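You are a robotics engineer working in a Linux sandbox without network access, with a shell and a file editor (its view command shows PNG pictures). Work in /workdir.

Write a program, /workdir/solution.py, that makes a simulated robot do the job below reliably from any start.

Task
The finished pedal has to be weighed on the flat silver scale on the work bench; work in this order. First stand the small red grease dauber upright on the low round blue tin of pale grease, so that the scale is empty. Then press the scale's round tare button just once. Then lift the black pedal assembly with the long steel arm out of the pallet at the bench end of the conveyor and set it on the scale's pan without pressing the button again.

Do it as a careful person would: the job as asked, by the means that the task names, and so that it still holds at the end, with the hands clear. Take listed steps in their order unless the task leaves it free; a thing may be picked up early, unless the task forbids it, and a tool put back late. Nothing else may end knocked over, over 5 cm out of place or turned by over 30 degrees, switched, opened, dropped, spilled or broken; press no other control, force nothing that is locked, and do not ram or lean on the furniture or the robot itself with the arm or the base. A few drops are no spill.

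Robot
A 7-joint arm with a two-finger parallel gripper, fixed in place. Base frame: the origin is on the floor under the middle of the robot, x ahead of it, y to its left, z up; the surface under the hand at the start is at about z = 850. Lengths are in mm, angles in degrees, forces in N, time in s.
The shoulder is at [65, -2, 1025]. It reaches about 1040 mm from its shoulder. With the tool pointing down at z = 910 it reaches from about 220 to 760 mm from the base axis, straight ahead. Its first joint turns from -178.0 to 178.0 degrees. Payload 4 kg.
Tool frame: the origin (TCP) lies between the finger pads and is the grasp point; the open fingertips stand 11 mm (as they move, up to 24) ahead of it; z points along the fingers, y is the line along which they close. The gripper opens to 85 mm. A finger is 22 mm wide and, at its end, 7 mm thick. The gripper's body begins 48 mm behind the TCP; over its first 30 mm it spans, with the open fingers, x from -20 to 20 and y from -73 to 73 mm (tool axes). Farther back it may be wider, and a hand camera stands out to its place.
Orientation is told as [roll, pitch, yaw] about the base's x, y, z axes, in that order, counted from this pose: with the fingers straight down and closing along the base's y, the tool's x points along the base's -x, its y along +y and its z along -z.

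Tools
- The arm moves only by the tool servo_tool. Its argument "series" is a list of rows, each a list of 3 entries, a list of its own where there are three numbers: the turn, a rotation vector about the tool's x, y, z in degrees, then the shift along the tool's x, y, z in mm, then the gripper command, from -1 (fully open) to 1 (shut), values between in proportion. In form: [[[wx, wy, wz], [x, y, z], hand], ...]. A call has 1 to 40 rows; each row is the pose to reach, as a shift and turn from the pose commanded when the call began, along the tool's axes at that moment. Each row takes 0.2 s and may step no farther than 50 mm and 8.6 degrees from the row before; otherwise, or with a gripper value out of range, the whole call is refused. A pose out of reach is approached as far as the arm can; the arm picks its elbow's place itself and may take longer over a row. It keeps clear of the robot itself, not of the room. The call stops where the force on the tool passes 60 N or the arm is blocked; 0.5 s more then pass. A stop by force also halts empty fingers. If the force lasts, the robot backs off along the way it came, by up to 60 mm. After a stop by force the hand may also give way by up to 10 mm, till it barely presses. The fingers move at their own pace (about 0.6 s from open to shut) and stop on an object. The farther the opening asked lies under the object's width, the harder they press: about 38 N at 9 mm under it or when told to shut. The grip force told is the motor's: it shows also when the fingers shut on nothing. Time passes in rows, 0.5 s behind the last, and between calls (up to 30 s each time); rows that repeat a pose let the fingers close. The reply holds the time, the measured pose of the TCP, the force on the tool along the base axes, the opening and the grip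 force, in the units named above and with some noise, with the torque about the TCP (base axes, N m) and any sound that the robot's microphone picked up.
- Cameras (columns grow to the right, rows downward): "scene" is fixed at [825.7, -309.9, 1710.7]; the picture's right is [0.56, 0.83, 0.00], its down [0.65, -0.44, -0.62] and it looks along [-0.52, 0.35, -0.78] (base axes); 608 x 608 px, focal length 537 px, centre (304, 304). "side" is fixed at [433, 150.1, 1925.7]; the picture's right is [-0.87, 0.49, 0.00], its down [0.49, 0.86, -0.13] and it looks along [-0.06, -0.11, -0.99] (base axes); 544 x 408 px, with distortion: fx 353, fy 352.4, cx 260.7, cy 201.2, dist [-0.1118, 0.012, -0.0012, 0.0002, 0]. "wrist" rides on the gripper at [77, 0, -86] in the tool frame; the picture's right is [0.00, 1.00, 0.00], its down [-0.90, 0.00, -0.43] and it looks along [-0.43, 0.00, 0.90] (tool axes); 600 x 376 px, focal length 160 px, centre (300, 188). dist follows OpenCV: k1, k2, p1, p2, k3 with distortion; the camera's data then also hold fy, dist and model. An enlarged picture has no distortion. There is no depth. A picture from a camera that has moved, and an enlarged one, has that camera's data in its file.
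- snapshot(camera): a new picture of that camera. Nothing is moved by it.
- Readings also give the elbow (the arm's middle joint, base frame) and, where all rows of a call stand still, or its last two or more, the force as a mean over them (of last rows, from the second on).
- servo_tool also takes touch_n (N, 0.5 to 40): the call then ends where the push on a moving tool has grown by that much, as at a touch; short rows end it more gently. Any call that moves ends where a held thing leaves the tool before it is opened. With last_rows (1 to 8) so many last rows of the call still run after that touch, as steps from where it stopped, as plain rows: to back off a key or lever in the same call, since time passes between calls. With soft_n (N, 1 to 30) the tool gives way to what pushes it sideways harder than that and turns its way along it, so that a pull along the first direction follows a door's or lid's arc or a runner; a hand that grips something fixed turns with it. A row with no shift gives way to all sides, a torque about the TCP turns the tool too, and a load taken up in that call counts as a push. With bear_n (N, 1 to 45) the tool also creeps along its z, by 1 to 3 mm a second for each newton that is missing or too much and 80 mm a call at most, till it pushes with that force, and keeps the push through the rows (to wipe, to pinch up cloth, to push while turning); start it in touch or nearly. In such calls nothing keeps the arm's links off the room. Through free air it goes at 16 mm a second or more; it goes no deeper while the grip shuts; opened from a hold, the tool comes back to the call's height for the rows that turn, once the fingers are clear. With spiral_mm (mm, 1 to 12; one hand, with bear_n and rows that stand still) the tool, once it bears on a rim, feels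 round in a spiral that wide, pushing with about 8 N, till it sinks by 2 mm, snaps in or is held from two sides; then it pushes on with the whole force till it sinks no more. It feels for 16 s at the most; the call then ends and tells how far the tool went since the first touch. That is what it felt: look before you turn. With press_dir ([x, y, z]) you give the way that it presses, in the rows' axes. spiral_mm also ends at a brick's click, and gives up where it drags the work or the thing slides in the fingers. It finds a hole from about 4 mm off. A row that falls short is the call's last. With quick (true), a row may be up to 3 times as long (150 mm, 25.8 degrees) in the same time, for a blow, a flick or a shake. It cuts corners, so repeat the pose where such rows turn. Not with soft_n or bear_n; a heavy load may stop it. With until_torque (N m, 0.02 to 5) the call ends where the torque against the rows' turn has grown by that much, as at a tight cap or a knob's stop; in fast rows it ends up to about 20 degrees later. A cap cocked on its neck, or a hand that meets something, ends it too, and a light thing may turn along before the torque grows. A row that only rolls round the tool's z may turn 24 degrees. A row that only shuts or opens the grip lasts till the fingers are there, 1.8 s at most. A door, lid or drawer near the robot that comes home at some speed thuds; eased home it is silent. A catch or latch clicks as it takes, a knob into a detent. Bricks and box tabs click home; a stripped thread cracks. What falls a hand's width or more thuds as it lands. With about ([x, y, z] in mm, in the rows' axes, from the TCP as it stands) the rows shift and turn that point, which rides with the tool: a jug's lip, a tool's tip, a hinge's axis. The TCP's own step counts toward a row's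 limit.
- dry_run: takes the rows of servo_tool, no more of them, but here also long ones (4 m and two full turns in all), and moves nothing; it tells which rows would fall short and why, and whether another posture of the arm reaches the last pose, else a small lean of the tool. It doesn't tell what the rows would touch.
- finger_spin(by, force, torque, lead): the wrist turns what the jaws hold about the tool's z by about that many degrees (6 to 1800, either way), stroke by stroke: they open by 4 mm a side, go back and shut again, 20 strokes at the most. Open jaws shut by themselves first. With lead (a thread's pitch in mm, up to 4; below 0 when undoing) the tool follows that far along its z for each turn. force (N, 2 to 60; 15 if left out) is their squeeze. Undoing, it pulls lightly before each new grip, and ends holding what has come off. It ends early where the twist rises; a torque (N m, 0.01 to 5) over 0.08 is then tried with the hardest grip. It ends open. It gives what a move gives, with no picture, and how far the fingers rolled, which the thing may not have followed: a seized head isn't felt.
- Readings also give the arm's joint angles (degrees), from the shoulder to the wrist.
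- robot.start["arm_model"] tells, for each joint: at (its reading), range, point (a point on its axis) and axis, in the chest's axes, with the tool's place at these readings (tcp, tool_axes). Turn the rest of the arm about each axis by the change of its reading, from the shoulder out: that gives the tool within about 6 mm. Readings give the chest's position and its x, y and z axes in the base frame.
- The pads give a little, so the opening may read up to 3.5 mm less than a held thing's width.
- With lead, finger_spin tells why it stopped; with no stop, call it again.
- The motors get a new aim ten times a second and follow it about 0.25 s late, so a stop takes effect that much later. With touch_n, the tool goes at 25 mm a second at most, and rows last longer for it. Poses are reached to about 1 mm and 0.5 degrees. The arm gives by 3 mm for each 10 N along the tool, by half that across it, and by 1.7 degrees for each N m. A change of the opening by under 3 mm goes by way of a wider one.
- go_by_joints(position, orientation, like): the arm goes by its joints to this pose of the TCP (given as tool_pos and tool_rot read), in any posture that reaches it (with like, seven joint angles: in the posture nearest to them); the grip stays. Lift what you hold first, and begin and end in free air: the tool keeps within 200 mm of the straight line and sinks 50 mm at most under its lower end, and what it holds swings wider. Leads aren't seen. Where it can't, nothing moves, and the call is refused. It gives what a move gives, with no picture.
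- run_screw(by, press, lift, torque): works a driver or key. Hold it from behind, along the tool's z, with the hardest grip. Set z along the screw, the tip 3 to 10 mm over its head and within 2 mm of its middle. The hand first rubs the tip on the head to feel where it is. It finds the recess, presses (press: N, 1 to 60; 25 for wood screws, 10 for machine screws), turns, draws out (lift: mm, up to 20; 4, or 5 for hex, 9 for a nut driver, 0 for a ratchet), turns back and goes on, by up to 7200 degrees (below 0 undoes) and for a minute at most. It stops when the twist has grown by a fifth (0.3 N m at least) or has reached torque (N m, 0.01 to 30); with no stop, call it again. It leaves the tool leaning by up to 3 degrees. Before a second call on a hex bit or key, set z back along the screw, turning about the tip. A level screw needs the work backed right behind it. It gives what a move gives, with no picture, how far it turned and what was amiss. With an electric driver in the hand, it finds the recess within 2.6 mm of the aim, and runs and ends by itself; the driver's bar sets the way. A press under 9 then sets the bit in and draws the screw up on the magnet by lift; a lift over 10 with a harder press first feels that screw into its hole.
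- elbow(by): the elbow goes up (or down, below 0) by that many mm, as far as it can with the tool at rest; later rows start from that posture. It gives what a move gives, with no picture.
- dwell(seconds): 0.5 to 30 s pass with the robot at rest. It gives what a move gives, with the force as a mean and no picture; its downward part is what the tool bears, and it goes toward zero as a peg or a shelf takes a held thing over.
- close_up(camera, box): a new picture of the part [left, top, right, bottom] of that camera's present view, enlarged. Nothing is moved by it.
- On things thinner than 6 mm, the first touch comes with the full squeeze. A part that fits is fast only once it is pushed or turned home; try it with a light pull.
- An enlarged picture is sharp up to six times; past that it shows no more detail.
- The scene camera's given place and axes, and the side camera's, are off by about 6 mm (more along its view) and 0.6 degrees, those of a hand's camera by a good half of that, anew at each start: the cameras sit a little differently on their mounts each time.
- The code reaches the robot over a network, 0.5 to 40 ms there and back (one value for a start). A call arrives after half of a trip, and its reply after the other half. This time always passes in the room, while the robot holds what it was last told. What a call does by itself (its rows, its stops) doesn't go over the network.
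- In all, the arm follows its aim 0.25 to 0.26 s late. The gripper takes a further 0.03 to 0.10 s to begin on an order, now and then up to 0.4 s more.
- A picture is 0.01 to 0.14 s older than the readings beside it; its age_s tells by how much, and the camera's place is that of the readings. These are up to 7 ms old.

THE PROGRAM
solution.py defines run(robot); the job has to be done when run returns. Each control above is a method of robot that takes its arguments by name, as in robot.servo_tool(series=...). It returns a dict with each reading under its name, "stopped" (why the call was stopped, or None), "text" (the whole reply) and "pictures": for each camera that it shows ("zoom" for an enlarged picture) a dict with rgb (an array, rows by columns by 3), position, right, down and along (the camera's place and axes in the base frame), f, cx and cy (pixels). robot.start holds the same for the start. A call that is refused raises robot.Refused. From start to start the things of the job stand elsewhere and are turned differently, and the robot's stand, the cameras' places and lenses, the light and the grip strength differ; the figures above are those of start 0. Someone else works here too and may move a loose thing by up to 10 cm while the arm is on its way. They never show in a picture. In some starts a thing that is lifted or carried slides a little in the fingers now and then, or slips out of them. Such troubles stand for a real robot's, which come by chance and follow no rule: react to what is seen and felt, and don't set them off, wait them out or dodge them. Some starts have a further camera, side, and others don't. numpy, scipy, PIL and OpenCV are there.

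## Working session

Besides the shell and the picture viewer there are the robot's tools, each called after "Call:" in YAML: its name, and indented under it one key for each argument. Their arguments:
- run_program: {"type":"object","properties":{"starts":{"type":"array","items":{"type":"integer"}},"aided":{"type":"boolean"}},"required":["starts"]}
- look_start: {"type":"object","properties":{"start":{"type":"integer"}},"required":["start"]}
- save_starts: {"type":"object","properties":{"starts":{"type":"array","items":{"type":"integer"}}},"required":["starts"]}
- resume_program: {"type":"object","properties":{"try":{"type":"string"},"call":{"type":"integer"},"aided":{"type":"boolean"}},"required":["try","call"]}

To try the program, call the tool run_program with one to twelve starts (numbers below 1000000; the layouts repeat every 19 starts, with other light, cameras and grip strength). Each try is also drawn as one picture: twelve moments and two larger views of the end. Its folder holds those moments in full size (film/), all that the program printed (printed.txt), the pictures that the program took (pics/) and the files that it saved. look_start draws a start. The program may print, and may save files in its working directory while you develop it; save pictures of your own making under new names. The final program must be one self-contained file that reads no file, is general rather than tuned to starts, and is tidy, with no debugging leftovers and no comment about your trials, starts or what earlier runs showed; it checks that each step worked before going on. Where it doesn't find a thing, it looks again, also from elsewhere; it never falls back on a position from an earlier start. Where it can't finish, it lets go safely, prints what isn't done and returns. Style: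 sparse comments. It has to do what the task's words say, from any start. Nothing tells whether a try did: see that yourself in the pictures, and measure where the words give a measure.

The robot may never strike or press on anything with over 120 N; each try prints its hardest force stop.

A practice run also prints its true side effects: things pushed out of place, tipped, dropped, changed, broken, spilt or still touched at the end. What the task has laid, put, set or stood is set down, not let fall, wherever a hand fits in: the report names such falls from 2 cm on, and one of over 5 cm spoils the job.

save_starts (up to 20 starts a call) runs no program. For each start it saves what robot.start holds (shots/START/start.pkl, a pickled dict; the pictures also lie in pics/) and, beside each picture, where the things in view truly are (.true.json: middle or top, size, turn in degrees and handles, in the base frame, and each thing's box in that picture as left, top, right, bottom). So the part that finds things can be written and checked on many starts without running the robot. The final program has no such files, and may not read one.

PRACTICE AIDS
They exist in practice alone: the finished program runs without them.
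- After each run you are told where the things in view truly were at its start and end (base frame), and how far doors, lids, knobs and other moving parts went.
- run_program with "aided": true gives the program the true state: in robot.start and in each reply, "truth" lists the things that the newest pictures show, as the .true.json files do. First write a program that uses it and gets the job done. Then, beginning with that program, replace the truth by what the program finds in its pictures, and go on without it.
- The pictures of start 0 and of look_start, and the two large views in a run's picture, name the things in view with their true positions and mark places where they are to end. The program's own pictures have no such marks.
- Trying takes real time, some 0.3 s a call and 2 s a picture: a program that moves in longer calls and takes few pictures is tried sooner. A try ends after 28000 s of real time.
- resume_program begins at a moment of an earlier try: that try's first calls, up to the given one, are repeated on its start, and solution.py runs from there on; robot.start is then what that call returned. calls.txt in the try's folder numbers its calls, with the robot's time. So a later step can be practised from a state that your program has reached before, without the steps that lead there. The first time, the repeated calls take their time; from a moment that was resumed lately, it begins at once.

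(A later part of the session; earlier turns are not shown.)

Call:
run_program:
  starts: [41,42,43,44,45,46]

```text
start 41: the program ran to its end; ended at 92 s after 75 calls; force stops 0; side effects: none; picture: runs/049_start41/film.png
truly, at the start (base frame, mm): grease dauber middle [411.0, 421.0, 903.0], turned -84.0 degrees; grease tin middle [291.0, 532.0, 862.0], turned 126.0 degrees; parts scale tare button middle [395.0, 482.0, 869.0], slid to -0.0 (shut 0.0, open 2.0); pedal assembly middle [575.0, -148.0, 955.0], turned 180.0 degrees; parts scale pan top [450.0, 378.0, 868.0], turned 180.0 degrees; parts bin middle [80.0, 490.0, 885.0], turned 180.0 degrees; cap screw middle [115.0, 491.0, 859.0], turned -12.0 degrees; cap screw middle [69.0, 471.0, 859.0], turned 98.0 degrees; cap screw middle [82.0, 514.0, 859.0], turned 112.0 degrees; line direction switch middle [-75.0, 500.0, 947.0], turned to -40.0 degrees (shut -40.0, open 40.0); cap screw middle [93.0, 529.0, 859.0], turned -70.0 degrees; cap screw middle [98.0, 553.0, 859.0], turned -82.0 degrees; cap screw middle [46.0, 533.0, 859.0], turned 4.0 degrees; far belt button middle [-75.0, 585.0, 943.0], slid to -0.0 (shut 0.0, open 4.0); parts scale middle [450.0, 396.0, 859.0], turned 180.0 degrees; ram switch middle [-170.0, 500.0, 947.0], turned to -40.0 degrees (shut -40.0, open 40.0)
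truly, at the end (base frame, mm): grease dauber middle [290.0, 530.0, 909.0], turned -68.0 degrees; grease tin middle [291.0, 532.0, 862.0], turned 126.0 degrees; parts scale tare button middle [395.0, 482.0, 869.0], slid to -0.0 (shut 0.0, open 2.0); pedal assembly middle [449.0, 358.0, 926.0], turned -179.0 degrees; parts scale pan top [450.0, 378.0, 868.0], turned 180.0 degrees; pedal arm middle [393.0, 489.0, 963.0], turned to -0.0 degrees (shut 0.0, open 13.0); parts scale middle [450.0, 396.0, 859.0], turned 180.0 degrees; black block middle [507.0, 47.0, 918.0], turned 180.0 degrees; parts bin middle [80.0, 490.0, 885.0], turned 180.0 degrees; cap screw middle [93.0, 529.0, 859.0], turned -70.0 degrees; cap screw middle [98.0, 553.0, 859.0], turned -82.0 degrees
truly, parts that move: parts scale tare button slides from 0 (shut) to 2 (open) mm: -0 at the start, -0 to 1.6 on the way, -0 at the end; line direction switch turns from -40 (shut) to 40 (open) degrees: -40 at the start, -40 to -40 on the way, -40 at the end; far belt button slides from 0 (shut) to 4 (open) mm: -0 at the start, -0 to -0 on the way, -0 at the end; ram switch turns from -40 (shut) to 40 (open) degrees: -40 at the start, -40 to -40 on the way, -40 at the end; pedal arm turns from 0 (shut) to 13 (open) degrees: -0 at the start, -0 to -0 on the way, -0 at the end

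start 42: the program ran to its end; ended at 102 s after 89 calls; force stops 0; side effects: none; picture: runs/049_start42/film.png
truly, at the start (base frame, mm): grease dauber middle [401.0, 510.0, 903.0], turned -19.0 degrees; grease tin middle [199.0, 532.0, 862.0], turned 86.0 degrees; parts scale tare button middle [313.0, 566.0, 869.0], slid to -0.0 (shut 0.0, open 2.0); pedal assembly middle [525.0, -98.0, 955.0], turned 180.0 degrees; parts scale pan top [368.0, 462.0, 868.0], turned 180.0 degrees; pedal arm middle [472.0, 34.0, 992.0], turned to -0.0 degrees (shut 0.0, open 13.0); black block middle [457.0, 97.0, 918.0], turned 180.0 degrees; fixture pallet middle [535.0, 0.0, 921.0], turned 180.0 degrees
truly, at the end (base frame, mm): grease dauber middle [196.0, 536.0, 909.0], turned -10.0 degrees; grease tin middle [199.0, 532.0, 862.0], turned 86.0 degrees; parts scale tare button middle [313.0, 566.0, 869.0], slid to -0.0 (shut 0.0, open 2.0); pedal assembly middle [368.0, 437.0, 926.0], turned -180.0 degrees; parts scale pan top [368.0, 462.0, 868.0], turned 180.0 degrees; pedal arm middle [315.0, 569.0, 963.0], turned to -0.0 degrees (shut 0.0, open 13.0); parts scale middle [368.0, 480.0, 859.0], turned 180.0 degrees; parts bin middle [30.0, 540.0, 885.0], turned 180.0 degrees; cap screw middle [43.0, 579.0, 859.0], turned -70.0 degrees; cap screw middle [32.0, 564.0, 859.0], turned 112.0 degrees; cap screw middle [19.0, 521.0, 859.0], turned 98.0 degrees; black block middle [457.0, 97.0, 918.0], turned 180.0 degrees
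truly, parts that move: parts scale tare button slides from 0 (shut) to 2 (open) mm: -0 at the start, -0 to 1.5 on the way, -0 at the end; pedal arm turns from 0 (shut) to 13 (open) degrees: -0 at the start, -0 to -0 on the way, -0 at the end; line direction switch turns from -40 (shut) to 40 (open) degrees: -40 at the start, -40 to -40 on the way, -40 at the end

start 43: the program ran to its end; ended at 106 s after 84 calls; force stops 0; side effects: none; picture: runs/049_start43/film.png
truly, at the start (base frame, mm): grease dauber middle [449.0, 460.0, 903.0], turned 21.0 degrees; grease tin middle [321.0, 285.0, 862.0], turned 141.0 degrees; parts scale tare button middle [445.0, 593.0, 869.0], slid to -0.0 (shut 0.0, open 2.0); pedal assembly middle [625.0, -198.0, 955.0], turned 180.0 degrees; parts scale pan top [500.0, 489.0, 868.0], turned 180.0 degrees; pedal arm middle [572.0, -66.0, 992.0], turned to -0.0 degrees (shut 0.0, open 13.0); black block middle [557.0, -3.0, 918.0], turned 180.0 degrees; fixture pallet middle [635.0, -100.0, 921.0], turned 180.0 degrees
truly, at the end (base frame, mm): grease dauber middle [320.0, 288.0, 909.0], turned 19.0 degrees; grease tin middle [321.0, 285.0, 862.0], turned 141.0 degrees; parts scale tare button middle [445.0, 593.0, 869.0], slid to -0.0 (shut 0.0, open 2.0); pedal assembly middle [499.0, 470.0, 926.0], turned -179.0 degrees; parts scale pan top [500.0, 489.0, 868.0], turned 180.0 degrees; pedal arm middle [444.0, 601.0, 963.0], turned to -0.0 degrees (shut 0.0, open 13.0); parts scale middle [500.0, 507.0, 859.0], turned 180.0 degrees; cap screw middle [165.0, 441.0, 859.0], turned -12.0 degrees; cap screw middle [148.0, 503.0, 859.0], turned -82.0 degrees; pivot bush middle [166.0, 628.0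, 864.0], turned 139.0 degrees; cap screw middle [143.0, 479.0, 859.0], turned -70.0 degrees; parts bin middle [130.0, 440.0, 885.0], turned 180.0 degrees; cap screw middle [132.0, 464.0, 859.0], turned 112.0 degrees; parts bin middle [130.0, 640.0, 885.0], turned 180.0 degrees
truly, parts that move: parts scale tare button slides from 0 (shut) to 2 (open) mm: -0 at the start, -0 to 1.4 on the way, -0 at the end; pedal arm turns from 0 (shut) to 13 (open) degrees: -0 at the start, -0 to -0 on the way, -0 at the end; line direction switch turns from -40 (shut) to 40 (open) degrees: -40 at the start, -40 to -40 on the way, -40 at the end

start 44: the program ran to its end; ended at 102 s after 85 calls; force stops 0; side effects: none; picture: runs/049_start44/film.png
truly, at the start (base frame, mm): grease dauber middle [560.0, 490.0, 903.0], turned -26.0 degrees; grease tin middle [321.0, 481.0, 862.0], turned -88.0 degrees; parts scale tare button middle [520.0, 516.0, 869.0], slid to -0.0 (shut 0.0, open 2.0); pedal assembly middle [575.0, -148.0, 955.0], turned 180.0 degrees; parts scale pan top [575.0, 412.0, 868.0], turned 180.0 degrees; black block middle [507.0, 47.0, 918.0], turned 180.0 degrees; pedal arm middle [522.0, -16.0, 992.0], turned to -0.0 degrees (shut 0.0, open 13.0); parts scale middle [575.0, 430.0, 859.0], turned 180.0 degrees; parts bin middle [80.0, 490.0, 885.0], turned 180.0 degrees
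truly, at the end (base frame, mm): grease dauber middle [322.0, 483.0, 909.0], turned -5.0 degrees; grease tin middle [321.0, 481.0, 862.0], turned -88.0 degrees; parts scale tare button middle [520.0, 516.0, 869.0], slid to -0.0 (shut 0.0, open 2.0); pedal assembly middle [574.0, 391.0, 926.0], turned -179.0 degrees; parts scale pan top [575.0, 412.0, 868.0], turned 180.0 degrees; pedal arm middle [519.0, 522.0, 963.0], turned to -0.0 degrees (shut 0.0, open 13.0); parts scale middle [575.0, 430.0, 859.0], turned 180.0 degrees; black block middle [507.0, 47.0, 918.0], turned 180.0 degrees
truly, parts that move: parts scale tare button slides from 0 (shut) to 2 (open) mm: -0 at the start, -0 to 1.5 on the way, -0 at the end; pedal arm turns from 0 (shut) to 13 (open) degrees: -0 at the start, -0 to -0 on the way, -0 at the end

start 45: the program ran to its end; ended at 106 s after 89 calls; force stops 0; side effects: none; picture: runs/049_start45/film.png
truly, at the start (base frame, mm): grease dauber middle [414.0, 588.0, 903.0], turned 113.0 degrees; grease tin middle [201.0, 360.0, 862.0], turned -91.0 degrees; parts scale tare button middle [395.0, 626.0, 869.0], slid to -0.0 (shut 0.0, open 2.0); pedal assembly middle [575.0, -148.0, 955.0], turned 180.0 degrees; parts scale pan top [450.0, 522.0, 868.0], turned 180.0 degrees; pedal arm middle [522.0, -16.0, 992.0], turned to -0.0 degrees (shut 0.0, open 13.0); black block middle [507.0, 47.0, 918.0], turned 180.0 degrees
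truly, at the end (base frame, mm): grease dauber middle [201.0, 359.0, 909.0], turned 114.0 degrees; grease tin middle [201.0, 360.0, 862.0], turned -91.0 degrees; parts scale tare button middle [395.0, 626.0, 869.0], slid to -0.0 (shut 0.0, open 2.0); pedal assembly middle [453.0, 503.0, 926.0], turned -179.0 degrees; parts scale pan top [450.0, 522.0, 868.0], turned 180.0 degrees; pedal arm middle [399.0, 634.0, 963.0], turned to -0.0 degrees (shut 0.0, open 13.0); parts scale middle [450.0, 540.0, 859.0], turned 180.0 degrees; cap screw middle [115.0, 491.0, 859.0], turned -12.0 degrees; cap screw middle [97.0, 553.0, 859.0], turned -82.0 degrees; cap screw middle [92.0, 529.0, 859.0], turned -70.0 degrees; pivot bush middle [116.0, 678.0, 864.0], turned 139.0 degrees; parts bin middle [80.0, 490.0, 885.0], turned -180.0 degrees; cap screw middle [81.0, 514.0, 859.0], turned 112.0 degrees
truly, parts that move: parts scale tare button slides from 0 (shut) to 2 (open) mm: -0 at the start, -0 to 1.4 on the way, -0 at the end; pedal arm turns from 0 (shut) to 13 (open) degrees: -0 at the start, -0 to -0 on the way, -0 at the end; line direction switch turns from -40 (shut) to 40 (open) degrees: -40 at the start, -40 to -40 on the way, -40 at the end; far belt button slides from 0 (shut) to 4 (open) mm: -0 at the start, -0 to -0 on the way, -0 at the end

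start 46: the program ran to its end; ended at 96 s after 75 calls; force stops 0; side effects: none; picture: runs/049_start46/film.png
truly, at the start (base frame, mm): grease dauber middle [408.0, 311.0, 903.0], turned 150.0 degrees; grease tin middle [231.0, 446.0, 862.0], turned -19.0 degrees; parts scale tare button middle [395.0, 456.0, 869.0], slid to -0.0 (shut 0.0, open 2.0); pedal assembly middle [575.0, -148.0, 955.0], turned 180.0 degrees; parts scale pan top [450.0, 352.0, 868.0], turned 180.0 degrees; pedal arm middle [522.0, -16.0, 992.0], turned to -0.0 degrees (shut 0.0, open 13.0); black block middle [507.0, 47.0, 918.0], turned 180.0 degrees; fixture pallet middle [585.0, -50.0, 921.0], turned 180.0 degrees
truly, at the end (base frame, mm): grease dauber middle [231.0, 446.0, 909.0], turned 177.0 degrees; grease tin middle [231.0, 446.0, 862.0], turned -19.0 degrees; parts scale tare button middle [395.0, 456.0, 869.0], slid to -0.0 (shut 0.0, open 2.0); pedal assembly middle [451.0, 330.0, 926.0], turned 180.0 degrees; parts scale pan top [450.0, 352.0, 868.0], turned 180.0 degrees; pedal arm middle [398.0, 462.0, 963.0], turned to -0.0 degrees (shut 0.0, open 13.0); parts scale middle [450.0, 370.0, 859.0], turned 180.0 degrees; black block middle [507.0, 47.0, 918.0], turned 180.0 degrees; parts bin middle [80.0, 490.0, 885.0], turned 180.0 degrees
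truly, parts that move: parts scale tare button slides from 0 (shut) to 2 (open) mm: -0 at the start, -0 to 1.5 on the way, -0 at the end; pedal arm turns from 0 (shut) to 13 (open) degrees: -0 at the start, -0 to -0 on the way, -0 at the end; line direction switch turns from -40 (shut) to 40 (open) degrees: -40 at the start, -40 to -40 on the way, -40 at the end
```

View /workdir/runs/049_start43/film.png

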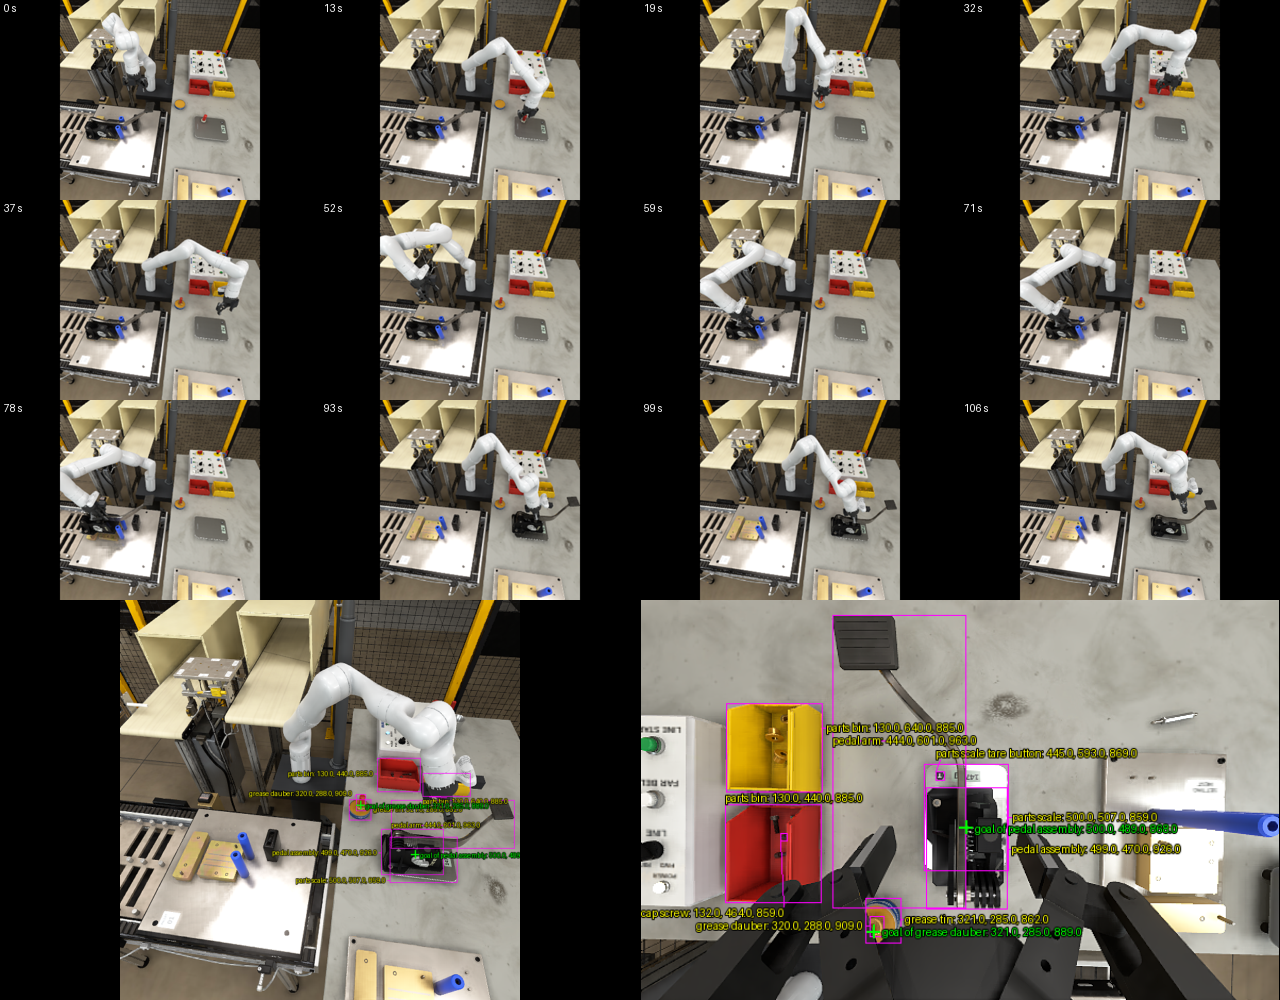

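```bash
cd /workdir && for d in runs/049_*; do echo $d; cat $d/printed.txt; grep -c click $d/calls.txt; done; ls runs/049_start43; head -90 runs/049_start43/calls.txt | cut -c1-200
```

```text
runs/049_start41
0
runs/049_start42
0
runs/049_start43
0
runs/049_start44
0
runs/049_start45
0
runs/049_start46
0
calls.txt
film
film.png
pics
printed.txt
solution.py
1 1.4 s servo_tool
2 6.9 s go_by_joints
3 6.9 s snapshot
4 7.0 s close_up
5 7.1 s snapshot
6 7.3 s close_up
7 7.3 s snapshot
8 7.4 s close_up
9 9.3 s servo_tool
10 9.4 s snapshot
11 9.4 s close_up
12 11.3 s servo_tool
13 11.3 s snapshot
14 11.4 s close_up
15 13.1 s servo_tool
16 13.1 s snapshot
17 14.8 s servo_tool
18 16.2 s servo_tool
19 19.3 s servo_tool
20 19.3 s snapshot
21 19.5 s close_up
22 22.6 s servo_tool
23 23.5 s servo_tool
24 25.1 s servo_tool
25 26.8 s servo_tool
26 26.8 s snapshot
27 27.0 s close_up
28 27.1 s snapshot
29 27.1 s close_up
30 29.1 s servo_tool
31 29.1 s snapshot
32 29.6 s close_up
33 29.7 s close_up
34 29.8 s close_up
35 31.7 s servo_tool
36 33.3 s go_by_joints
37 33.3 s snapshot
38 34.6 s close_up
39 36.8 s servo_tool
40 36.8 s snapshot
41 37.3 s close_up
42 38.9 s servo_tool
43 40.3 s servo_tool
44 44.2 s servo_tool
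45 45.7 s servo_tool
46 48.0 s servo_tool
47 52.4 s go_by_joints
48 52.5 s snapshot
49 54.5 s servo_tool
50 54.5 s snapshot
51 56.8 s servo_tool
52 59.3 s servo_tool
53 61.8 s servo_tool
54 63.1 s servo_tool
55 64.7 s servo_tool
56 66.8 s servo_tool
57 69.1 s servo_tool
58 69.2 s snapshot
59 71.2 s servo_tool
60 72.5 s servo_tool
61 73.8 s servo_tool
62 75.9 s servo_tool
63 76.0 s snapshot
64 78.2 s servo_tool
65 78.3 s snapshot
66 81.1 s servo_tool
67 81.1 s snapshot
68 86.3 s servo_tool
69 90.2 s servo_tool
70 90.2 s snapshot
71 90.3 s close_up
72 90.3 s snapshot
73 90.7 s close_up
74 90.8 s close_up
75 90.8 s close_up
76 93.2 s servo_tool
77 97.5 s servo_tool
78 99.0 s servo_tool
79 101.5 s servo_tool
80 103.2 s servo_tool
81 105.0 s servo_tool
82 105.0 s snapshot
83 105.8 s snapshot
84 105.9 s close_up
```

Call:
run_program:
  starts: [47,48,49,50,51,52,53,54,55,56,57,58]

```text
start 47: the program ran to its end; ended at 98 s after 74 calls; force stops 0; side effects: none; picture: runs/050_start47/film.png
truly, at the start (base frame, mm): grease dauber middle [443.0, 435.0, 903.0], turned 17.0 degrees; grease tin middle [235.0, 675.0, 862.0], turned -144.0 degrees; parts scale tare button middle [395.0, 577.0, 869.0], slid to -0.0 (shut 0.0, open 2.0); pedal assembly middle [575.0, -148.0, 955.0], turned 180.0 degrees; parts scale pan top [450.0, 473.0, 868.0], turned 180.0 degrees; parts bin middle [80.0, 490.0, 885.0], turned 180.0 degrees; line direction switch middle [-75.0, 500.0, 947.0], turned to -40.0 degrees (shut -40.0, open 40.0); cap screw middle [69.0, 471.0, 859.0], turned 98.0 degrees; cap screw middle [115.0, 491.0, 859.0], turned -12.0 degrees; cap screw middle [82.0, 514.0, 859.0], turned 112.0 degrees; cap screw middle [93.0, 529.0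, 859.0], turned -70.0 degrees; cap screw middle [46.0, 533.0, 859.0], turned 4.0 degrees; cap screw middle [98.0, 553.0, 859.0], turned -82.0 degrees; far belt button middle [-75.0, 585.0, 943.0], slid to -0.0 (shut 0.0, open 4.0); ram switch middle [-170.0, 500.0, 947.0], turned to -40.0 degrees (shut -40.0, open 40.0); near belt button middle [-170.0, 585.0, 943.0], slid to -0.0 (shut 0.0, open 4.0)
truly, at the end (base frame, mm): grease dauber middle [234.0, 677.0, 909.0], turned 44.0 degrees; grease tin middle [235.0, 675.0, 862.0], turned -144.0 degrees; parts scale tare button middle [395.0, 577.0, 869.0], slid to -0.0 (shut 0.0, open 2.0); pedal assembly middle [453.0, 453.0, 926.0], turned -179.0 degrees; parts scale pan top [450.0, 473.0, 868.0], turned 180.0 degrees; pedal arm middle [399.0, 585.0, 963.0], turned to -0.0 degrees (shut 0.0, open 13.0); parts scale middle [450.0, 491.0, 859.0], turned 180.0 degrees; parts bin middle [80.0, 490.0, 885.0], turned 180.0 degrees; pivot bush middle [116.0, 678.0, 864.0], turned 139.0 degrees
truly, parts that move: parts scale tare button slides from 0 (shut) to 2 (open) mm: -0 at the start, -0 to 1.5 on the way, -0 at the end; line direction switch turns from -40 (shut) to 40 (open) degrees: -40 at the start, -40 to -40 on the way, -40 at the end; far belt button slides from 0 (shut) to 4 (open) mm: -0 at the start, -0 to -0 on the way, -0 at the end; ram switch turns from -40 (shut) to 40 (open) degrees: -40 at the start, -40 to -40 on the way, -40 at the end; near belt button slides from 0 (shut) to 4 (open) mm: -0 at the start, -0 to -0 on the way, -0 at the end; line start button slides from 0 (shut) to 4 (open) mm: -0 at the start, -0 to -0 on the way, -0 at the end; pedal arm turns from 0 (shut) to 13 (open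) degrees: -0 at the start, -0 to -0 on the way, -0 at the end

start 48: the program ran to its end; ended at 111 s after 78 calls; force stops 0; side effects: none; picture: runs/050_start48/film.png
truly, at the start (base frame, mm): grease dauber middle [573.0, 475.0, 903.0], turned -116.0 degrees; grease tin middle [223.0, 485.0, 862.0], turned 101.0 degrees; parts scale tare button middle [563.0, 516.0, 869.0], slid to -0.0 (shut 0.0, open 2.0); pedal assembly middle [575.0, -148.0, 955.0], turned 180.0 degrees; parts scale pan top [618.0, 412.0, 868.0], turned 180.0 degrees; pedal arm middle [522.0, -16.0, 992.0], turned to -0.0 degrees (shut 0.0, open 13.0); black block middle [507.0, 47.0, 918.0], turned 180.0 degrees; fixture pallet middle [585.0, -50.0, 921.0], turned 180.0 degrees
truly, at the end (base frame, mm): grease dauber middle [224.0, 486.0, 909.0], turned -88.0 degrees; grease tin middle [223.0, 485.0, 862.0], turned 101.0 degrees; parts scale tare button middle [563.0, 516.0, 869.0], slid to -0.0 (shut 0.0, open 2.0); pedal assembly middle [597.0, 388.0, 926.0], turned -179.0 degrees; parts scale pan top [618.0, 412.0, 868.0], turned 180.0 degrees; pedal arm middle [542.0, 519.0, 963.0], turned to -0.0 degrees (shut 0.0, open 13.0); parts scale middle [618.0, 430.0, 859.0], turned 180.0 degrees; black block middle [507.0, 47.0, 918.0], turned 180.0 degrees
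truly, parts that move: parts scale tare button slides from 0 (shut) to 2 (open) mm: -0 at the start, -0 to 1.6 on the way, -0 at the end; pedal arm turns from 0 (shut) to 13 (open) degrees: -0 at the start, -0 to -0 on the way, -0 at the end

start 49: the program ran to its end; ended at 96 s after 74 calls; force stops 0; side effects: none; picture: runs/050_start49/film.png
truly, at the start (base frame, mm): grease dauber middle [540.0, 428.0, 903.0], turned -152.0 degrees; grease tin middle [290.0, 371.0, 862.0], turned -169.0 degrees; parts scale tare button middle [499.0, 566.0, 869.0], slid to -0.0 (shut 0.0, open 2.0); pedal assembly middle [575.0, -98.0, 955.0], turned 180.0 degrees; parts scale pan top [554.0, 462.0, 868.0], turned 180.0 degrees; pedal arm middle [522.0, 34.0, 992.0], turned to -0.0 degrees (shut 0.0, open 13.0); black block middle [507.0, 97.0, 918.0], turned 180.0 degrees; fixture pallet middle [585.0, 0.0, 921.0], turned 180.0 degrees
truly, at the end (base frame, mm): grease dauber middle [290.0, 371.0, 909.0], turned -136.0 degrees; grease tin middle [290.0, 371.0, 862.0], turned -169.0 degrees; parts scale tare button middle [499.0, 566.0, 869.0], slid to -0.0 (shut 0.0, open 2.0); pedal assembly middle [555.0, 443.0, 926.0], turned -180.0 degrees; parts scale pan top [554.0, 462.0, 868.0], turned 180.0 degrees; pedal arm middle [502.0, 575.0, 963.0], turned to -0.0 degrees (shut 0.0, open 13.0); parts scale middle [554.0, 480.0, 859.0], turned 180.0 degrees; black block middle [507.0, 97.0, 918.0], turned 180.0 degrees
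truly, parts that move: parts scale tare button slides from 0 (shut) to 2 (open) mm: -0 at the start, -0 to 1.5 on the way, -0 at the end; pedal arm turns from 0 (shut) to 13 (open) degrees: -0 at the start, -0 to -0 on the way, -0 at the end

start 50: the program ran to its end; ended at 181 s after 129 calls; force stops 0; side effects: none; picture: runs/050_start50/film.png
truly, at the start (base frame, mm): grease dauber middle [627.0, 471.0, 903.0], turned 44.0 degrees; grease tin middle [187.0, 327.0, 862.0], turned -16.0 degrees; parts scale tare button middle [552.0, 516.0, 869.0], slid to -0.0 (shut 0.0, open 2.0); pedal assembly middle [625.0, -148.0, 955.0], turned 180.0 degrees; parts scale pan top [607.0, 412.0, 868.0], turned 180.0 degrees; pedal arm middle [572.0, -16.0, 992.0], turned to -0.0 degrees (shut 0.0, open 13.0); black block middle [557.0, 47.0, 918.0], turned 180.0 degrees; fixture pallet middle [635.0, -50.0, 921.0], turned 180.0 degrees
truly, at the end (base frame, mm): grease dauber middle [187.0, 323.0, 909.0], turned 81.0 degrees; grease tin middle [187.0, 327.0, 862.0], turned -16.0 degrees; parts scale tare button middle [552.0, 516.0, 869.0], slid to -0.0 (shut 0.0, open 2.0); pedal assembly middle [596.0, 390.0, 926.0], turned -179.0 degrees; parts scale pan top [607.0, 412.0, 868.0], turned 180.0 degrees; pedal arm middle [541.0, 521.0, 963.0], turned to -0.0 degrees (shut 0.0, open 13.0); parts scale middle [607.0, 430.0, 859.0], turned 180.0 degrees; black block middle [557.0, 47.0, 918.0], turned 180.0 degrees
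truly, parts that move: parts scale tare button slides from 0 (shut) to 2 (open) mm: -0 at the start, -0 to 1.4 on the way, -0 at the end; pedal arm turns from 0 (shut) to 13 (open) degrees: -0 at the start, -0 to -0 on the way, -0 at the end; line direction switch turns from -40 (shut) to 40 (open) degrees: -40 at the start, -40 to -40 on the way, -40 at the end; far belt button slides from 0 (shut) to 4 (open) mm: -0 at the start, -0 to -0 on the way, -0 at the end; ram switch turns from -40 (shut) to 40 (open) degrees: -40 at the start, -40 to -40 on the way, -40 at the end

start 51: the program ran to its end; ended at 93 s after 74 calls; force stops 0; side effects: none; picture: runs/050_start51/film.png
truly, at the start (base frame, mm): grease dauber middle [398.0, 438.0, 903.0], turned -35.0 degrees; grease tin middle [225.0, 331.0, 862.0], turned -172.0 degrees; parts scale tare button middle [364.0, 516.0, 869.0], slid to -0.0 (shut 0.0, open 2.0); pedal assembly middle [575.0, -148.0, 955.0], turned 180.0 degrees; parts scale pan top [419.0, 412.0, 868.0], turned 180.0 degrees; pedal arm middle [522.0, -16.0, 992.0], turned to -0.0 degrees (shut 0.0, open 13.0); black block middle [507.0, 47.0, 918.0], turned 180.0 degrees; fixture pallet middle [585.0, -50.0, 921.0], turned 180.0 degrees
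truly, at the end (base frame, mm): grease dauber middle [223.0, 328.0, 909.0], turned -23.0 degrees; grease tin middle [225.0, 331.0, 862.0], turned -172.0 degrees; parts scale tare button middle [364.0, 516.0, 869.0], slid to -0.0 (shut 0.0, open 2.0); pedal assembly middle [419.0, 389.0, 926.0], turned 180.0 degrees; parts scale pan top [419.0, 412.0, 868.0], turned 180.0 degrees; pedal arm middle [367.0, 521.0, 963.0], turned to -0.0 degrees (shut 0.0, open 13.0); parts scale middle [419.0, 430.0, 859.0], turned 180.0 degrees; cap screw middle [115.0, 491.0, 859.0], turned -12.0 degrees; parts bin middle [80.0, 490.0, 885.0], turned 180.0 degrees; cap screw middle [93.0, 529.0, 859.0], turned -70.0 degrees; cap screw middle [98.0, 553.0, 859.0], turned -82.0 degrees; cap screw middle [82.0, 514.0, 859.0], turned 112.0 degrees; cap screw middle [69.0, 471.0, 859.0], turned 98.0 degrees; black block middle [507.0, 47.0, 918.0], turned 180.0 degrees
truly, parts that move: parts scale tare button slides from 0 (shut) to 2 (open) mm: -0 at the start, -0 to 1.5 on the way, -0 at the end; pedal arm turns from 0 (shut) to 13 (open) degrees: -0 at the start, -0 to -0 on the way, -0 at the end; line direction switch turns from -40 (shut) to 40 (open) degrees: -40 at the start, -40 to -40 on the way, -40 at the end; far belt button slides from 0 (shut) to 4 (open) mm: -0 at the start, -0 to -0 on the way, -0 at the end

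start 52: the program ran to its end; ended at 96 s after 75 calls; force stops 0; side effects: none; picture: runs/050_start52/film.png
truly, at the start (base frame, mm): grease dauber middle [354.0, 619.0, 903.0], turned -42.0 degrees; grease tin middle [171.0, 470.0, 862.0], turned 72.0 degrees; parts scale tare button middle [345.0, 717.0, 869.0], slid to -0.0 (shut 0.0, open 2.0); pedal assembly middle [525.0, -98.0, 955.0], turned 180.0 degrees; parts scale pan top [400.0, 613.0, 868.0], turned 180.0 degrees; pedal arm middle [472.0, 34.0, 992.0], turned to -0.0 degrees (shut 0.0, open 13.0); black block middle [457.0, 97.0, 918.0], turned 180.0 degrees; fixture pallet middle [535.0, 0.0, 921.0], turned 180.0 degrees
truly, at the end (base frame, mm): grease dauber middle [169.0, 468.0, 909.0], turned -29.0 degrees; grease tin middle [171.0, 470.0, 862.0], turned 72.0 degrees; parts scale tare button middle [345.0, 717.0, 869.0], slid to -0.0 (shut 0.0, open 2.0); pedal assembly middle [385.0, 580.0, 926.0], turned -178.0 degrees; parts scale pan top [400.0, 613.0, 868.0], turned 180.0 degrees; pedal arm middle [329.0, 710.0, 963.0], turned to -0.0 degrees (shut 0.0, open 13.0); parts scale middle [400.0, 631.0, 859.0], turned 180.0 degrees; cap screw middle [48.0, 603.0, 859.0], turned -82.0 degrees; parts bin middle [30.0, 540.0, 885.0], turned 180.0 degrees; parts bin middle [30.0, 740.0, 885.0], turned 180.0 degrees; cap screw middle [32.0, 564.0, 859.0], turned 112.0 degrees; pivot bush middle [58.0, 798.0, 863.0], turned 180.0 degrees; pivot bush middle [42.0, 772.0, 863.0], turned -140.0 degrees; pivot bush middle [11.0, 726.0, 864.0], turned -56.0 degrees
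truly, parts that move: parts scale tare button slides from 0 (shut) to 2 (open) mm: -0 at the start, -0 to 1.6 on the way, -0 at the end; pedal arm turns from 0 (shut) to 13 (open) degrees: -0 at the start, -0 to -0 on the way, -0 at the end; line direction switch turns from -40 (shut) to 40 (open) degrees: -40 at the start, -40 to -40 on the way, -40 at the end; far belt button slides from 0 (shut) to 4 (open) mm: -0 at the start, -0 to -0 on the way, -0 at the end

start 53: the program ran to its end; ended at 98 s after 74 calls; force stops 0; side effects: none; picture: runs/050_start53/film.png
truly, at the start (base frame, mm): grease dauber middle [496.0, 574.0, 903.0], turned 34.0 degrees; grease tin middle [292.0, 715.0, 862.0], turned 17.0 degrees; parts scale tare button middle [445.0, 619.0, 869.0], slid to -0.0 (shut 0.0, open 2.0); pedal assembly middle [625.0, -148.0, 955.0], turned 180.0 degrees; parts scale pan top [500.0, 515.0, 868.0], turned 180.0 degrees; line direction switch middle [-25.0, 500.0, 947.0], turned to -40.0 degrees (shut -40.0, open 40.0); ram switch middle [-120.0, 500.0, 947.0], turned to -40.0 degrees (shut -40.0, open 40.0); far belt button middle [-25.0, 585.0, 943.0], slid to -0.0 (shut 0.0, open 4.0); parts bin middle [130.0, 490.0, 885.0], turned 180.0 degrees; cap screw middle [119.0, 471.0, 859.0], turned 98.0 degrees; near belt button middle [-120.0, 585.0, 943.0], slid to -0.0 (shut 0.0, open 4.0); cap screw middle [132.0, 514.0, 859.0], turned 112.0 degrees; cap screw middle [96.0, 533.0, 859.0], turned 4.0 degrees; cap screw middle [165.0, 491.0, 859.0], turned -12.0 degrees; cap screw middle [143.0, 529.0, 859.0], turned -70.0 degrees; cap screw middle [148.0, 553.0, 859.0], turned -82.0 degrees
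truly, at the end (base frame, mm): grease dauber middle [293.0, 718.0, 909.0], turned 54.0 degrees; grease tin middle [292.0, 715.0, 862.0], turned 17.0 degrees; parts scale tare button middle [445.0, 619.0, 869.0], slid to -0.0 (shut 0.0, open 2.0); pedal assembly middle [500.0, 496.0, 926.0], turned -179.0 degrees; parts scale pan top [500.0, 515.0, 868.0], turned 180.0 degrees; pedal arm middle [444.0, 627.0, 963.0], turned to -0.0 degrees (shut 0.0, open 13.0); parts scale middle [500.0, 533.0, 859.0], turned 180.0 degrees; cap screw middle [165.0, 491.0, 859.0], turned -12.0 degrees; cap screw middle [148.0, 553.0, 859.0], turned -82.0 degrees; cap screw middle [143.0, 529.0, 859.0], turned -70.0 degrees; pivot bush middle [166.0, 678.0, 864.0], turned 139.0 degrees; parts bin middle [130.0, 490.0, 885.0], turned 180.0 degrees; cap screw middle [132.0, 514.0, 859.0], turned 112.0 degrees
truly, parts that move: parts scale tare button slides from 0 (shut) to 2 (open) mm: -0 at the start, -0 to 2 on the way, -0 at the end; line direction switch turns from -40 (shut) to 40 (open) degrees: -40 at the start, -40 to -40 on the way, -40 at the end; ram switch turns from -40 (shut) to 40 (open) degrees: -40 at the start, -40 to -40 on the way, -40 at the end; far belt button slides from 0 (shut) to 4 (open) mm: -0 at the start, -0 to -0 on the way, -0 at the end; near belt button slides from 0 (shut) to 4 (open) mm: -0 at the start, -0 to -0 on the way, -0 at the end; pedal arm turns from 0 (shut) to 13 (open) degrees: -0 at the start, -0 to -0 on the way, -0 at the end

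start 54: the program ran to its end; ended at 106 s after 87 calls; force stops 0; side effects: none; picture: runs/050_start54/film.png
truly, at the start (base frame, mm): grease dauber middle [467.0, 493.0, 903.0], turned -152.0 degrees; grease tin middle [288.0, 451.0, 862.0], turned -148.0 degrees; parts scale tare button middle [395.0, 619.0, 869.0], slid to -0.0 (shut 0.0, open 2.0); pedal assembly middle [575.0, -148.0, 955.0], turned 180.0 degrees; parts scale pan top [450.0, 515.0, 868.0], turned -180.0 degrees; pedal arm middle [522.0, -16.0, 992.0], turned to -0.0 degrees (shut 0.0, open 13.0); black block middle [507.0, 47.0, 918.0], turned 180.0 degrees; fixture pallet middle [585.0, -50.0, 921.0], turned -180.0 degrees
truly, at the end (base frame, mm): grease dauber middle [287.0, 450.0, 909.0], turned -133.0 degrees; grease tin middle [288.0, 451.0, 862.0], turned -148.0 degrees; parts scale tare button middle [395.0, 619.0, 869.0], slid to -0.0 (shut 0.0, open 2.0); pedal assembly middle [452.0, 494.0, 926.0], turned -179.0 degrees; parts scale pan top [450.0, 515.0, 868.0], turned 180.0 degrees; pedal arm middle [397.0, 625.0, 963.0], turned to -0.0 degrees (shut 0.0, open 13.0); parts scale middle [450.0, 533.0, 859.0], turned 180.0 degrees; cap screw middle [97.0, 553.0, 859.0], turned -82.0 degrees; cap screw middle [92.0, 529.0, 859.0], turned -70.0 degrees; pivot bush middle [116.0, 678.0, 864.0], turned 139.0 degrees; parts bin middle [80.0, 490.0, 885.0], turned -180.0 degrees; cap screw middle [81.0, 514.0, 859.0], turned 112.0 degrees
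truly, parts that move: parts scale tare button slides from 0 (shut) to 2 (open) mm: -0 at the start, -0 to 1.5 on the way, -0 at the end; pedal arm turns from 0 (shut) to 13 (open) degrees: -0 at the start, -0 to -0 on the way, -0 at the end

start 55: the program ran to its end; ended at 104 s after 86 calls; force stops 0; side effects: none; picture: runs/050_start55/film.png
truly, at the start (base frame, mm): grease dauber middle [650.0, 289.0, 903.0], turned 27.0 degrees; grease tin middle [232.0, 290.0, 862.0], turned -8.0 degrees; parts scale tare button middle [552.0, 466.0, 869.0], slid to -0.0 (shut 0.0, open 2.0); pedal assembly middle [575.0, -198.0, 955.0], turned 180.0 degrees; parts scale pan top [607.0, 362.0, 868.0], turned 180.0 degrees; parts bin middle [80.0, 440.0, 885.0], turned 180.0 degrees; cap screw middle [69.0, 421.0, 859.0], turned 98.0 degrees; cap screw middle [93.0, 479.0, 859.0], turned -70.0 degrees; cap screw middle [82.0, 464.0, 859.0], turned 112.0 degrees; cap screw middle [98.0, 503.0, 859.0], turned -82.0 degrees; parts scale middle [607.0, 380.0, 859.0], turned 180.0 degrees; cap screw middle [46.0, 483.0, 859.0], turned 4.0 degrees; black block middle [507.0, -3.0, 918.0], turned 180.0 degrees; pivot bush middle [116.0, 628.0, 864.0], turned 139.0 degrees; line direction switch middle [-75.0, 450.0, 947.0], turned to -40.0 degrees (shut -40.0, open 40.0); parts bin middle [80.0, 640.0, 885.0], turned 180.0 degrees
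truly, at the end (base frame, mm): grease dauber middle [231.0, 288.0, 909.0], turned 60.0 degrees; grease tin middle [232.0, 290.0, 862.0], turned -8.0 degrees; parts scale tare button middle [552.0, 466.0, 869.0], slid to -0.0 (shut 0.0, open 2.0); pedal assembly middle [607.0, 343.0, 926.0], turned -179.0 degrees; parts scale pan top [607.0, 362.0, 868.0], turned 180.0 degrees; pedal arm middle [552.0, 474.0, 963.0], turned to -0.0 degrees (shut 0.0, open 13.0); parts scale middle [607.0, 380.0, 859.0], turned 180.0 degrees; black block middle [507.0, -3.0, 918.0], turned 180.0 degrees
truly, parts that move: parts scale tare button slides from 0 (shut) to 2 (open) mm: -0 at the start, -0 to 1.4 on the way, -0 at the end; line direction switch turns from -40 (shut) to 40 (open) degrees: -40 at the start, -40 to -40 on the way, -40 at the end; pedal arm turns from 0 (shut) to 13 (open) degrees: -0 at the start, -0 to -0 on the way, -0 at the end; far belt button slides from 0 (shut) to 4 (open) mm: -0 at the start, -0 to -0 on the way, -0 at the end; ram switch turns from -40 (shut) to 40 (open) degrees: -40 at the start, -40 to -40 on the way, -40 at the end

start 56: the program ran to its end; ended at 141 s after 105 calls; force stops 0; side effects: none; picture: runs/050_start56/film.png
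truly, at the start (base frame, mm): grease dauber middle [506.0, 478.0, 903.0], turned 94.0 degrees; grease tin middle [247.0, 515.0, 862.0], turned -101.0 degrees; parts scale tare button middle [451.0, 516.0, 869.0], slid to -0.0 (shut 0.0, open 2.0); pedal assembly middle [575.0, -148.0, 955.0], turned 180.0 degrees; parts scale pan top [506.0, 412.0, 868.0], turned 180.0 degrees; parts bin middle [80.0, 490.0, 885.0], turned 180.0 degrees; cap screw middle [115.0, 491.0, 859.0], turned -12.0 degrees; cap screw middle [69.0, 471.0, 859.0], turned 98.0 degrees; cap screw middle [82.0, 514.0, 859.0], turned 112.0 degrees; cap screw middle [93.0, 529.0, 859.0], turned -70.0 degrees; line direction switch middle [-75.0, 500.0, 947.0], turned to -40.0 degrees (shut -40.0, open 40.0); cap screw middle [98.0, 553.0, 859.0], turned -82.0 degrees; cap screw middle [46.0, 533.0, 859.0], turned 4.0 degrees
truly, at the end (base frame, mm): grease dauber middle [247.0, 514.0, 909.0], turned 115.0 degrees; grease tin middle [247.0, 515.0, 862.0], turned -101.0 degrees; parts scale tare button middle [451.0, 516.0, 869.0], slid to -0.0 (shut 0.0, open 2.0); pedal assembly middle [509.0, 388.0, 926.0], turned -179.0 degrees; parts scale pan top [506.0, 412.0, 868.0], turned 180.0 degrees; pedal arm middle [454.0, 520.0, 963.0], turned to -0.0 degrees (shut 0.0, open 13.0); parts scale middle [506.0, 430.0, 859.0], turned 180.0 degrees; black block middle [509.0, 46.0, 918.0], turned -180.0 degrees
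truly, parts that move: parts scale tare button slides from 0 (shut) to 2 (open) mm: -0 at the start, -0 to 1.4 on the way, -0 at the end; line direction switch turns from -40 (shut) to 40 (open) degrees: -40 at the start, -40 to -40 on the way, -40 at the end; pedal arm turns from 0 (shut) to 13 (open) degrees: -0 at the start, -0 to -0 on the way, -0 at the end

start 57: the program ran to its end; ended at 90 s after 74 calls; force stops 0; side effects: none; picture: runs/050_start57/film.png
truly, at the start (base frame, mm): grease dauber middle [490.0, 379.0, 903.0], turned -51.0 degrees; grease tin middle [291.0, 404.0, 862.0], turned 108.0 degrees; parts scale tare button middle [395.0, 433.0, 869.0], slid to -0.0 (shut 0.0, open 2.0); pedal assembly middle [575.0, -198.0, 955.0], turned 180.0 degrees; parts scale pan top [450.0, 329.0, 868.0], turned 180.0 degrees; line direction switch middle [-75.0, 450.0, 947.0], turned to -40.0 degrees (shut -40.0, open 40.0); parts bin middle [80.0, 440.0, 885.0], turned 180.0 degrees; cap screw middle [69.0, 421.0, 859.0], turned 98.0 degrees; cap screw middle [115.0, 441.0, 859.0], turned -12.0 degrees; cap screw middle [82.0, 464.0, 859.0], turned 112.0 degrees; cap screw middle [93.0, 479.0, 859.0], turned -70.0 degrees; cap screw middle [46.0, 483.0, 859.0], turned 4.0 degrees; cap screw middle [98.0, 503.0, 859.0], turned -82.0 degrees; far belt button middle [-75.0, 535.0, 943.0], slid to -0.0 (shut 0.0, open 4.0); ram switch middle [-170.0, 450.0, 947.0], turned to -40.0 degrees (shut -40.0, open 40.0); line start button middle [-75.0, 625.0, 943.0], slid to -0.0 (shut 0.0, open 4.0)
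truly, at the end (base frame, mm): grease dauber middle [291.0, 403.0, 909.0], turned -32.0 degrees; grease tin middle [291.0, 404.0, 862.0], turned 108.0 degrees; parts scale tare button middle [395.0, 433.0, 869.0], slid to -0.0 (shut 0.0, open 2.0); pedal assembly middle [450.0, 309.0, 926.0], turned -179.0 degrees; parts scale pan top [450.0, 329.0, 868.0], turned 180.0 degrees; pedal arm middle [396.0, 440.0, 963.0], turned to -0.0 degrees (shut 0.0, open 13.0); parts scale middle [450.0, 347.0, 859.0], turned 180.0 degrees; black block middle [507.0, -3.0, 918.0], turned 180.0 degrees; cap screw middle [115.0, 441.0, 859.0], turned -12.0 degrees; parts bin middle [80.0, 440.0, 885.0], turned 180.0 degrees; cap screw middle [93.0, 479.0, 859.0], turned -70.0 degrees; cap screw middle [98.0, 503.0, 859.0], turned -82.0 degrees
truly, parts that move: parts scale tare button slides from 0 (shut) to 2 (open) mm: -0 at the start, -0 to 1.5 on the way, -0 at the end; line direction switch turns from -40 (shut) to 40 (open) degrees: -40 at the start, -40 to -40 on the way, -40 at the end; far belt button slides from 0 (shut) to 4 (open) mm: -0 at the start, -0 to -0 on the way, -0 at the end; ram switch turns from -40 (shut) to 40 (open) degrees: -40 at the start, -40 to -40 on the way, -40 at the end; line start button slides from 0 (shut) to 4 (open) mm: -0 at the start, -0 to -0 on the way, -0 at the end; pedal arm turns from 0 (shut) to 13 (open) degrees: -0 at the start, -0 to -0 on the way, -0 at the end

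start 58: the program ran to its end; ended at 93 s after 75 calls; force stops 0; side effects: none; picture: runs/050_start58/film.png
truly, at the start (base frame, mm): grease dauber middle [439.0, 442.0, 903.0], turned 171.0 degrees; grease tin middle [183.0, 316.0, 862.0], turned 9.0 degrees; parts scale tare button middle [345.0, 546.0, 869.0], slid to -0.0 (shut 0.0, open 2.0); pedal assembly middle [525.0, -198.0, 955.0], turned 180.0 degrees; parts scale pan top [400.0, 442.0, 868.0], turned -180.0 degrees; parts bin middle [30.0, 440.0, 885.0], turned -180.0 degrees; cap screw middle [65.0, 441.0, 859.0], turned -12.0 degrees; cap screw middle [19.0, 421.0, 859.0], turned 98.0 degrees; cap screw middle [31.0, 464.0, 859.0], turned 112.0 degrees; line direction switch middle [-125.0, 450.0, 947.0], turned to -40.0 degrees (shut -40.0, open 40.0); cap screw middle [42.0, 479.0, 859.0], turned -70.0 degrees; cap screw middle [47.0, 503.0, 859.0], turned -82.0 degrees; cap screw middle [-4.0, 483.0, 859.0], turned 4.0 degrees; far belt button middle [-125.0, 535.0, 943.0], slid to -0.0 (shut 0.0, open 4.0); pivot bush middle [66.0, 628.0, 864.0], turned 139.0 degrees; parts bin middle [30.0, 640.0, 885.0], turned 180.0 degrees
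truly, at the end (base frame, mm): grease dauber middle [183.0, 314.0, 909.0], turned -169.0 degrees; grease tin middle [183.0, 316.0, 862.0], turned 9.0 degrees; parts scale tare button middle [345.0, 546.0, 869.0], slid to -0.0 (shut 0.0, open 2.0); pedal assembly middle [402.0, 421.0, 926.0], turned -179.0 degrees; parts scale pan top [400.0, 442.0, 868.0], turned 180.0 degrees; pedal arm middle [346.0, 552.0, 963.0], turned to -0.0 degrees (shut 0.0, open 13.0); parts scale middle [400.0, 460.0, 859.0], turned 180.0 degrees; parts bin middle [30.0, 440.0, 885.0], turned -180.0 degrees
truly, parts that move: parts scale tare button slides from 0 (shut) to 2 (open) mm: -0 at the start, -0 to 1.6 on the way, -0 at the end; line direction switch turns from -40 (shut) to 40 (open) degrees: -40 at the start, -40 to -40 on the way, -40 at the end; far belt button slides from 0 (shut) to 4 (open) mm: -0 at the start, -0 to -0 on the way, -0 at the end; pedal arm turns from 0 (shut) to 13 (open) degrees: -0 at the start, -0 to -0 on the way, -0 at the end
```

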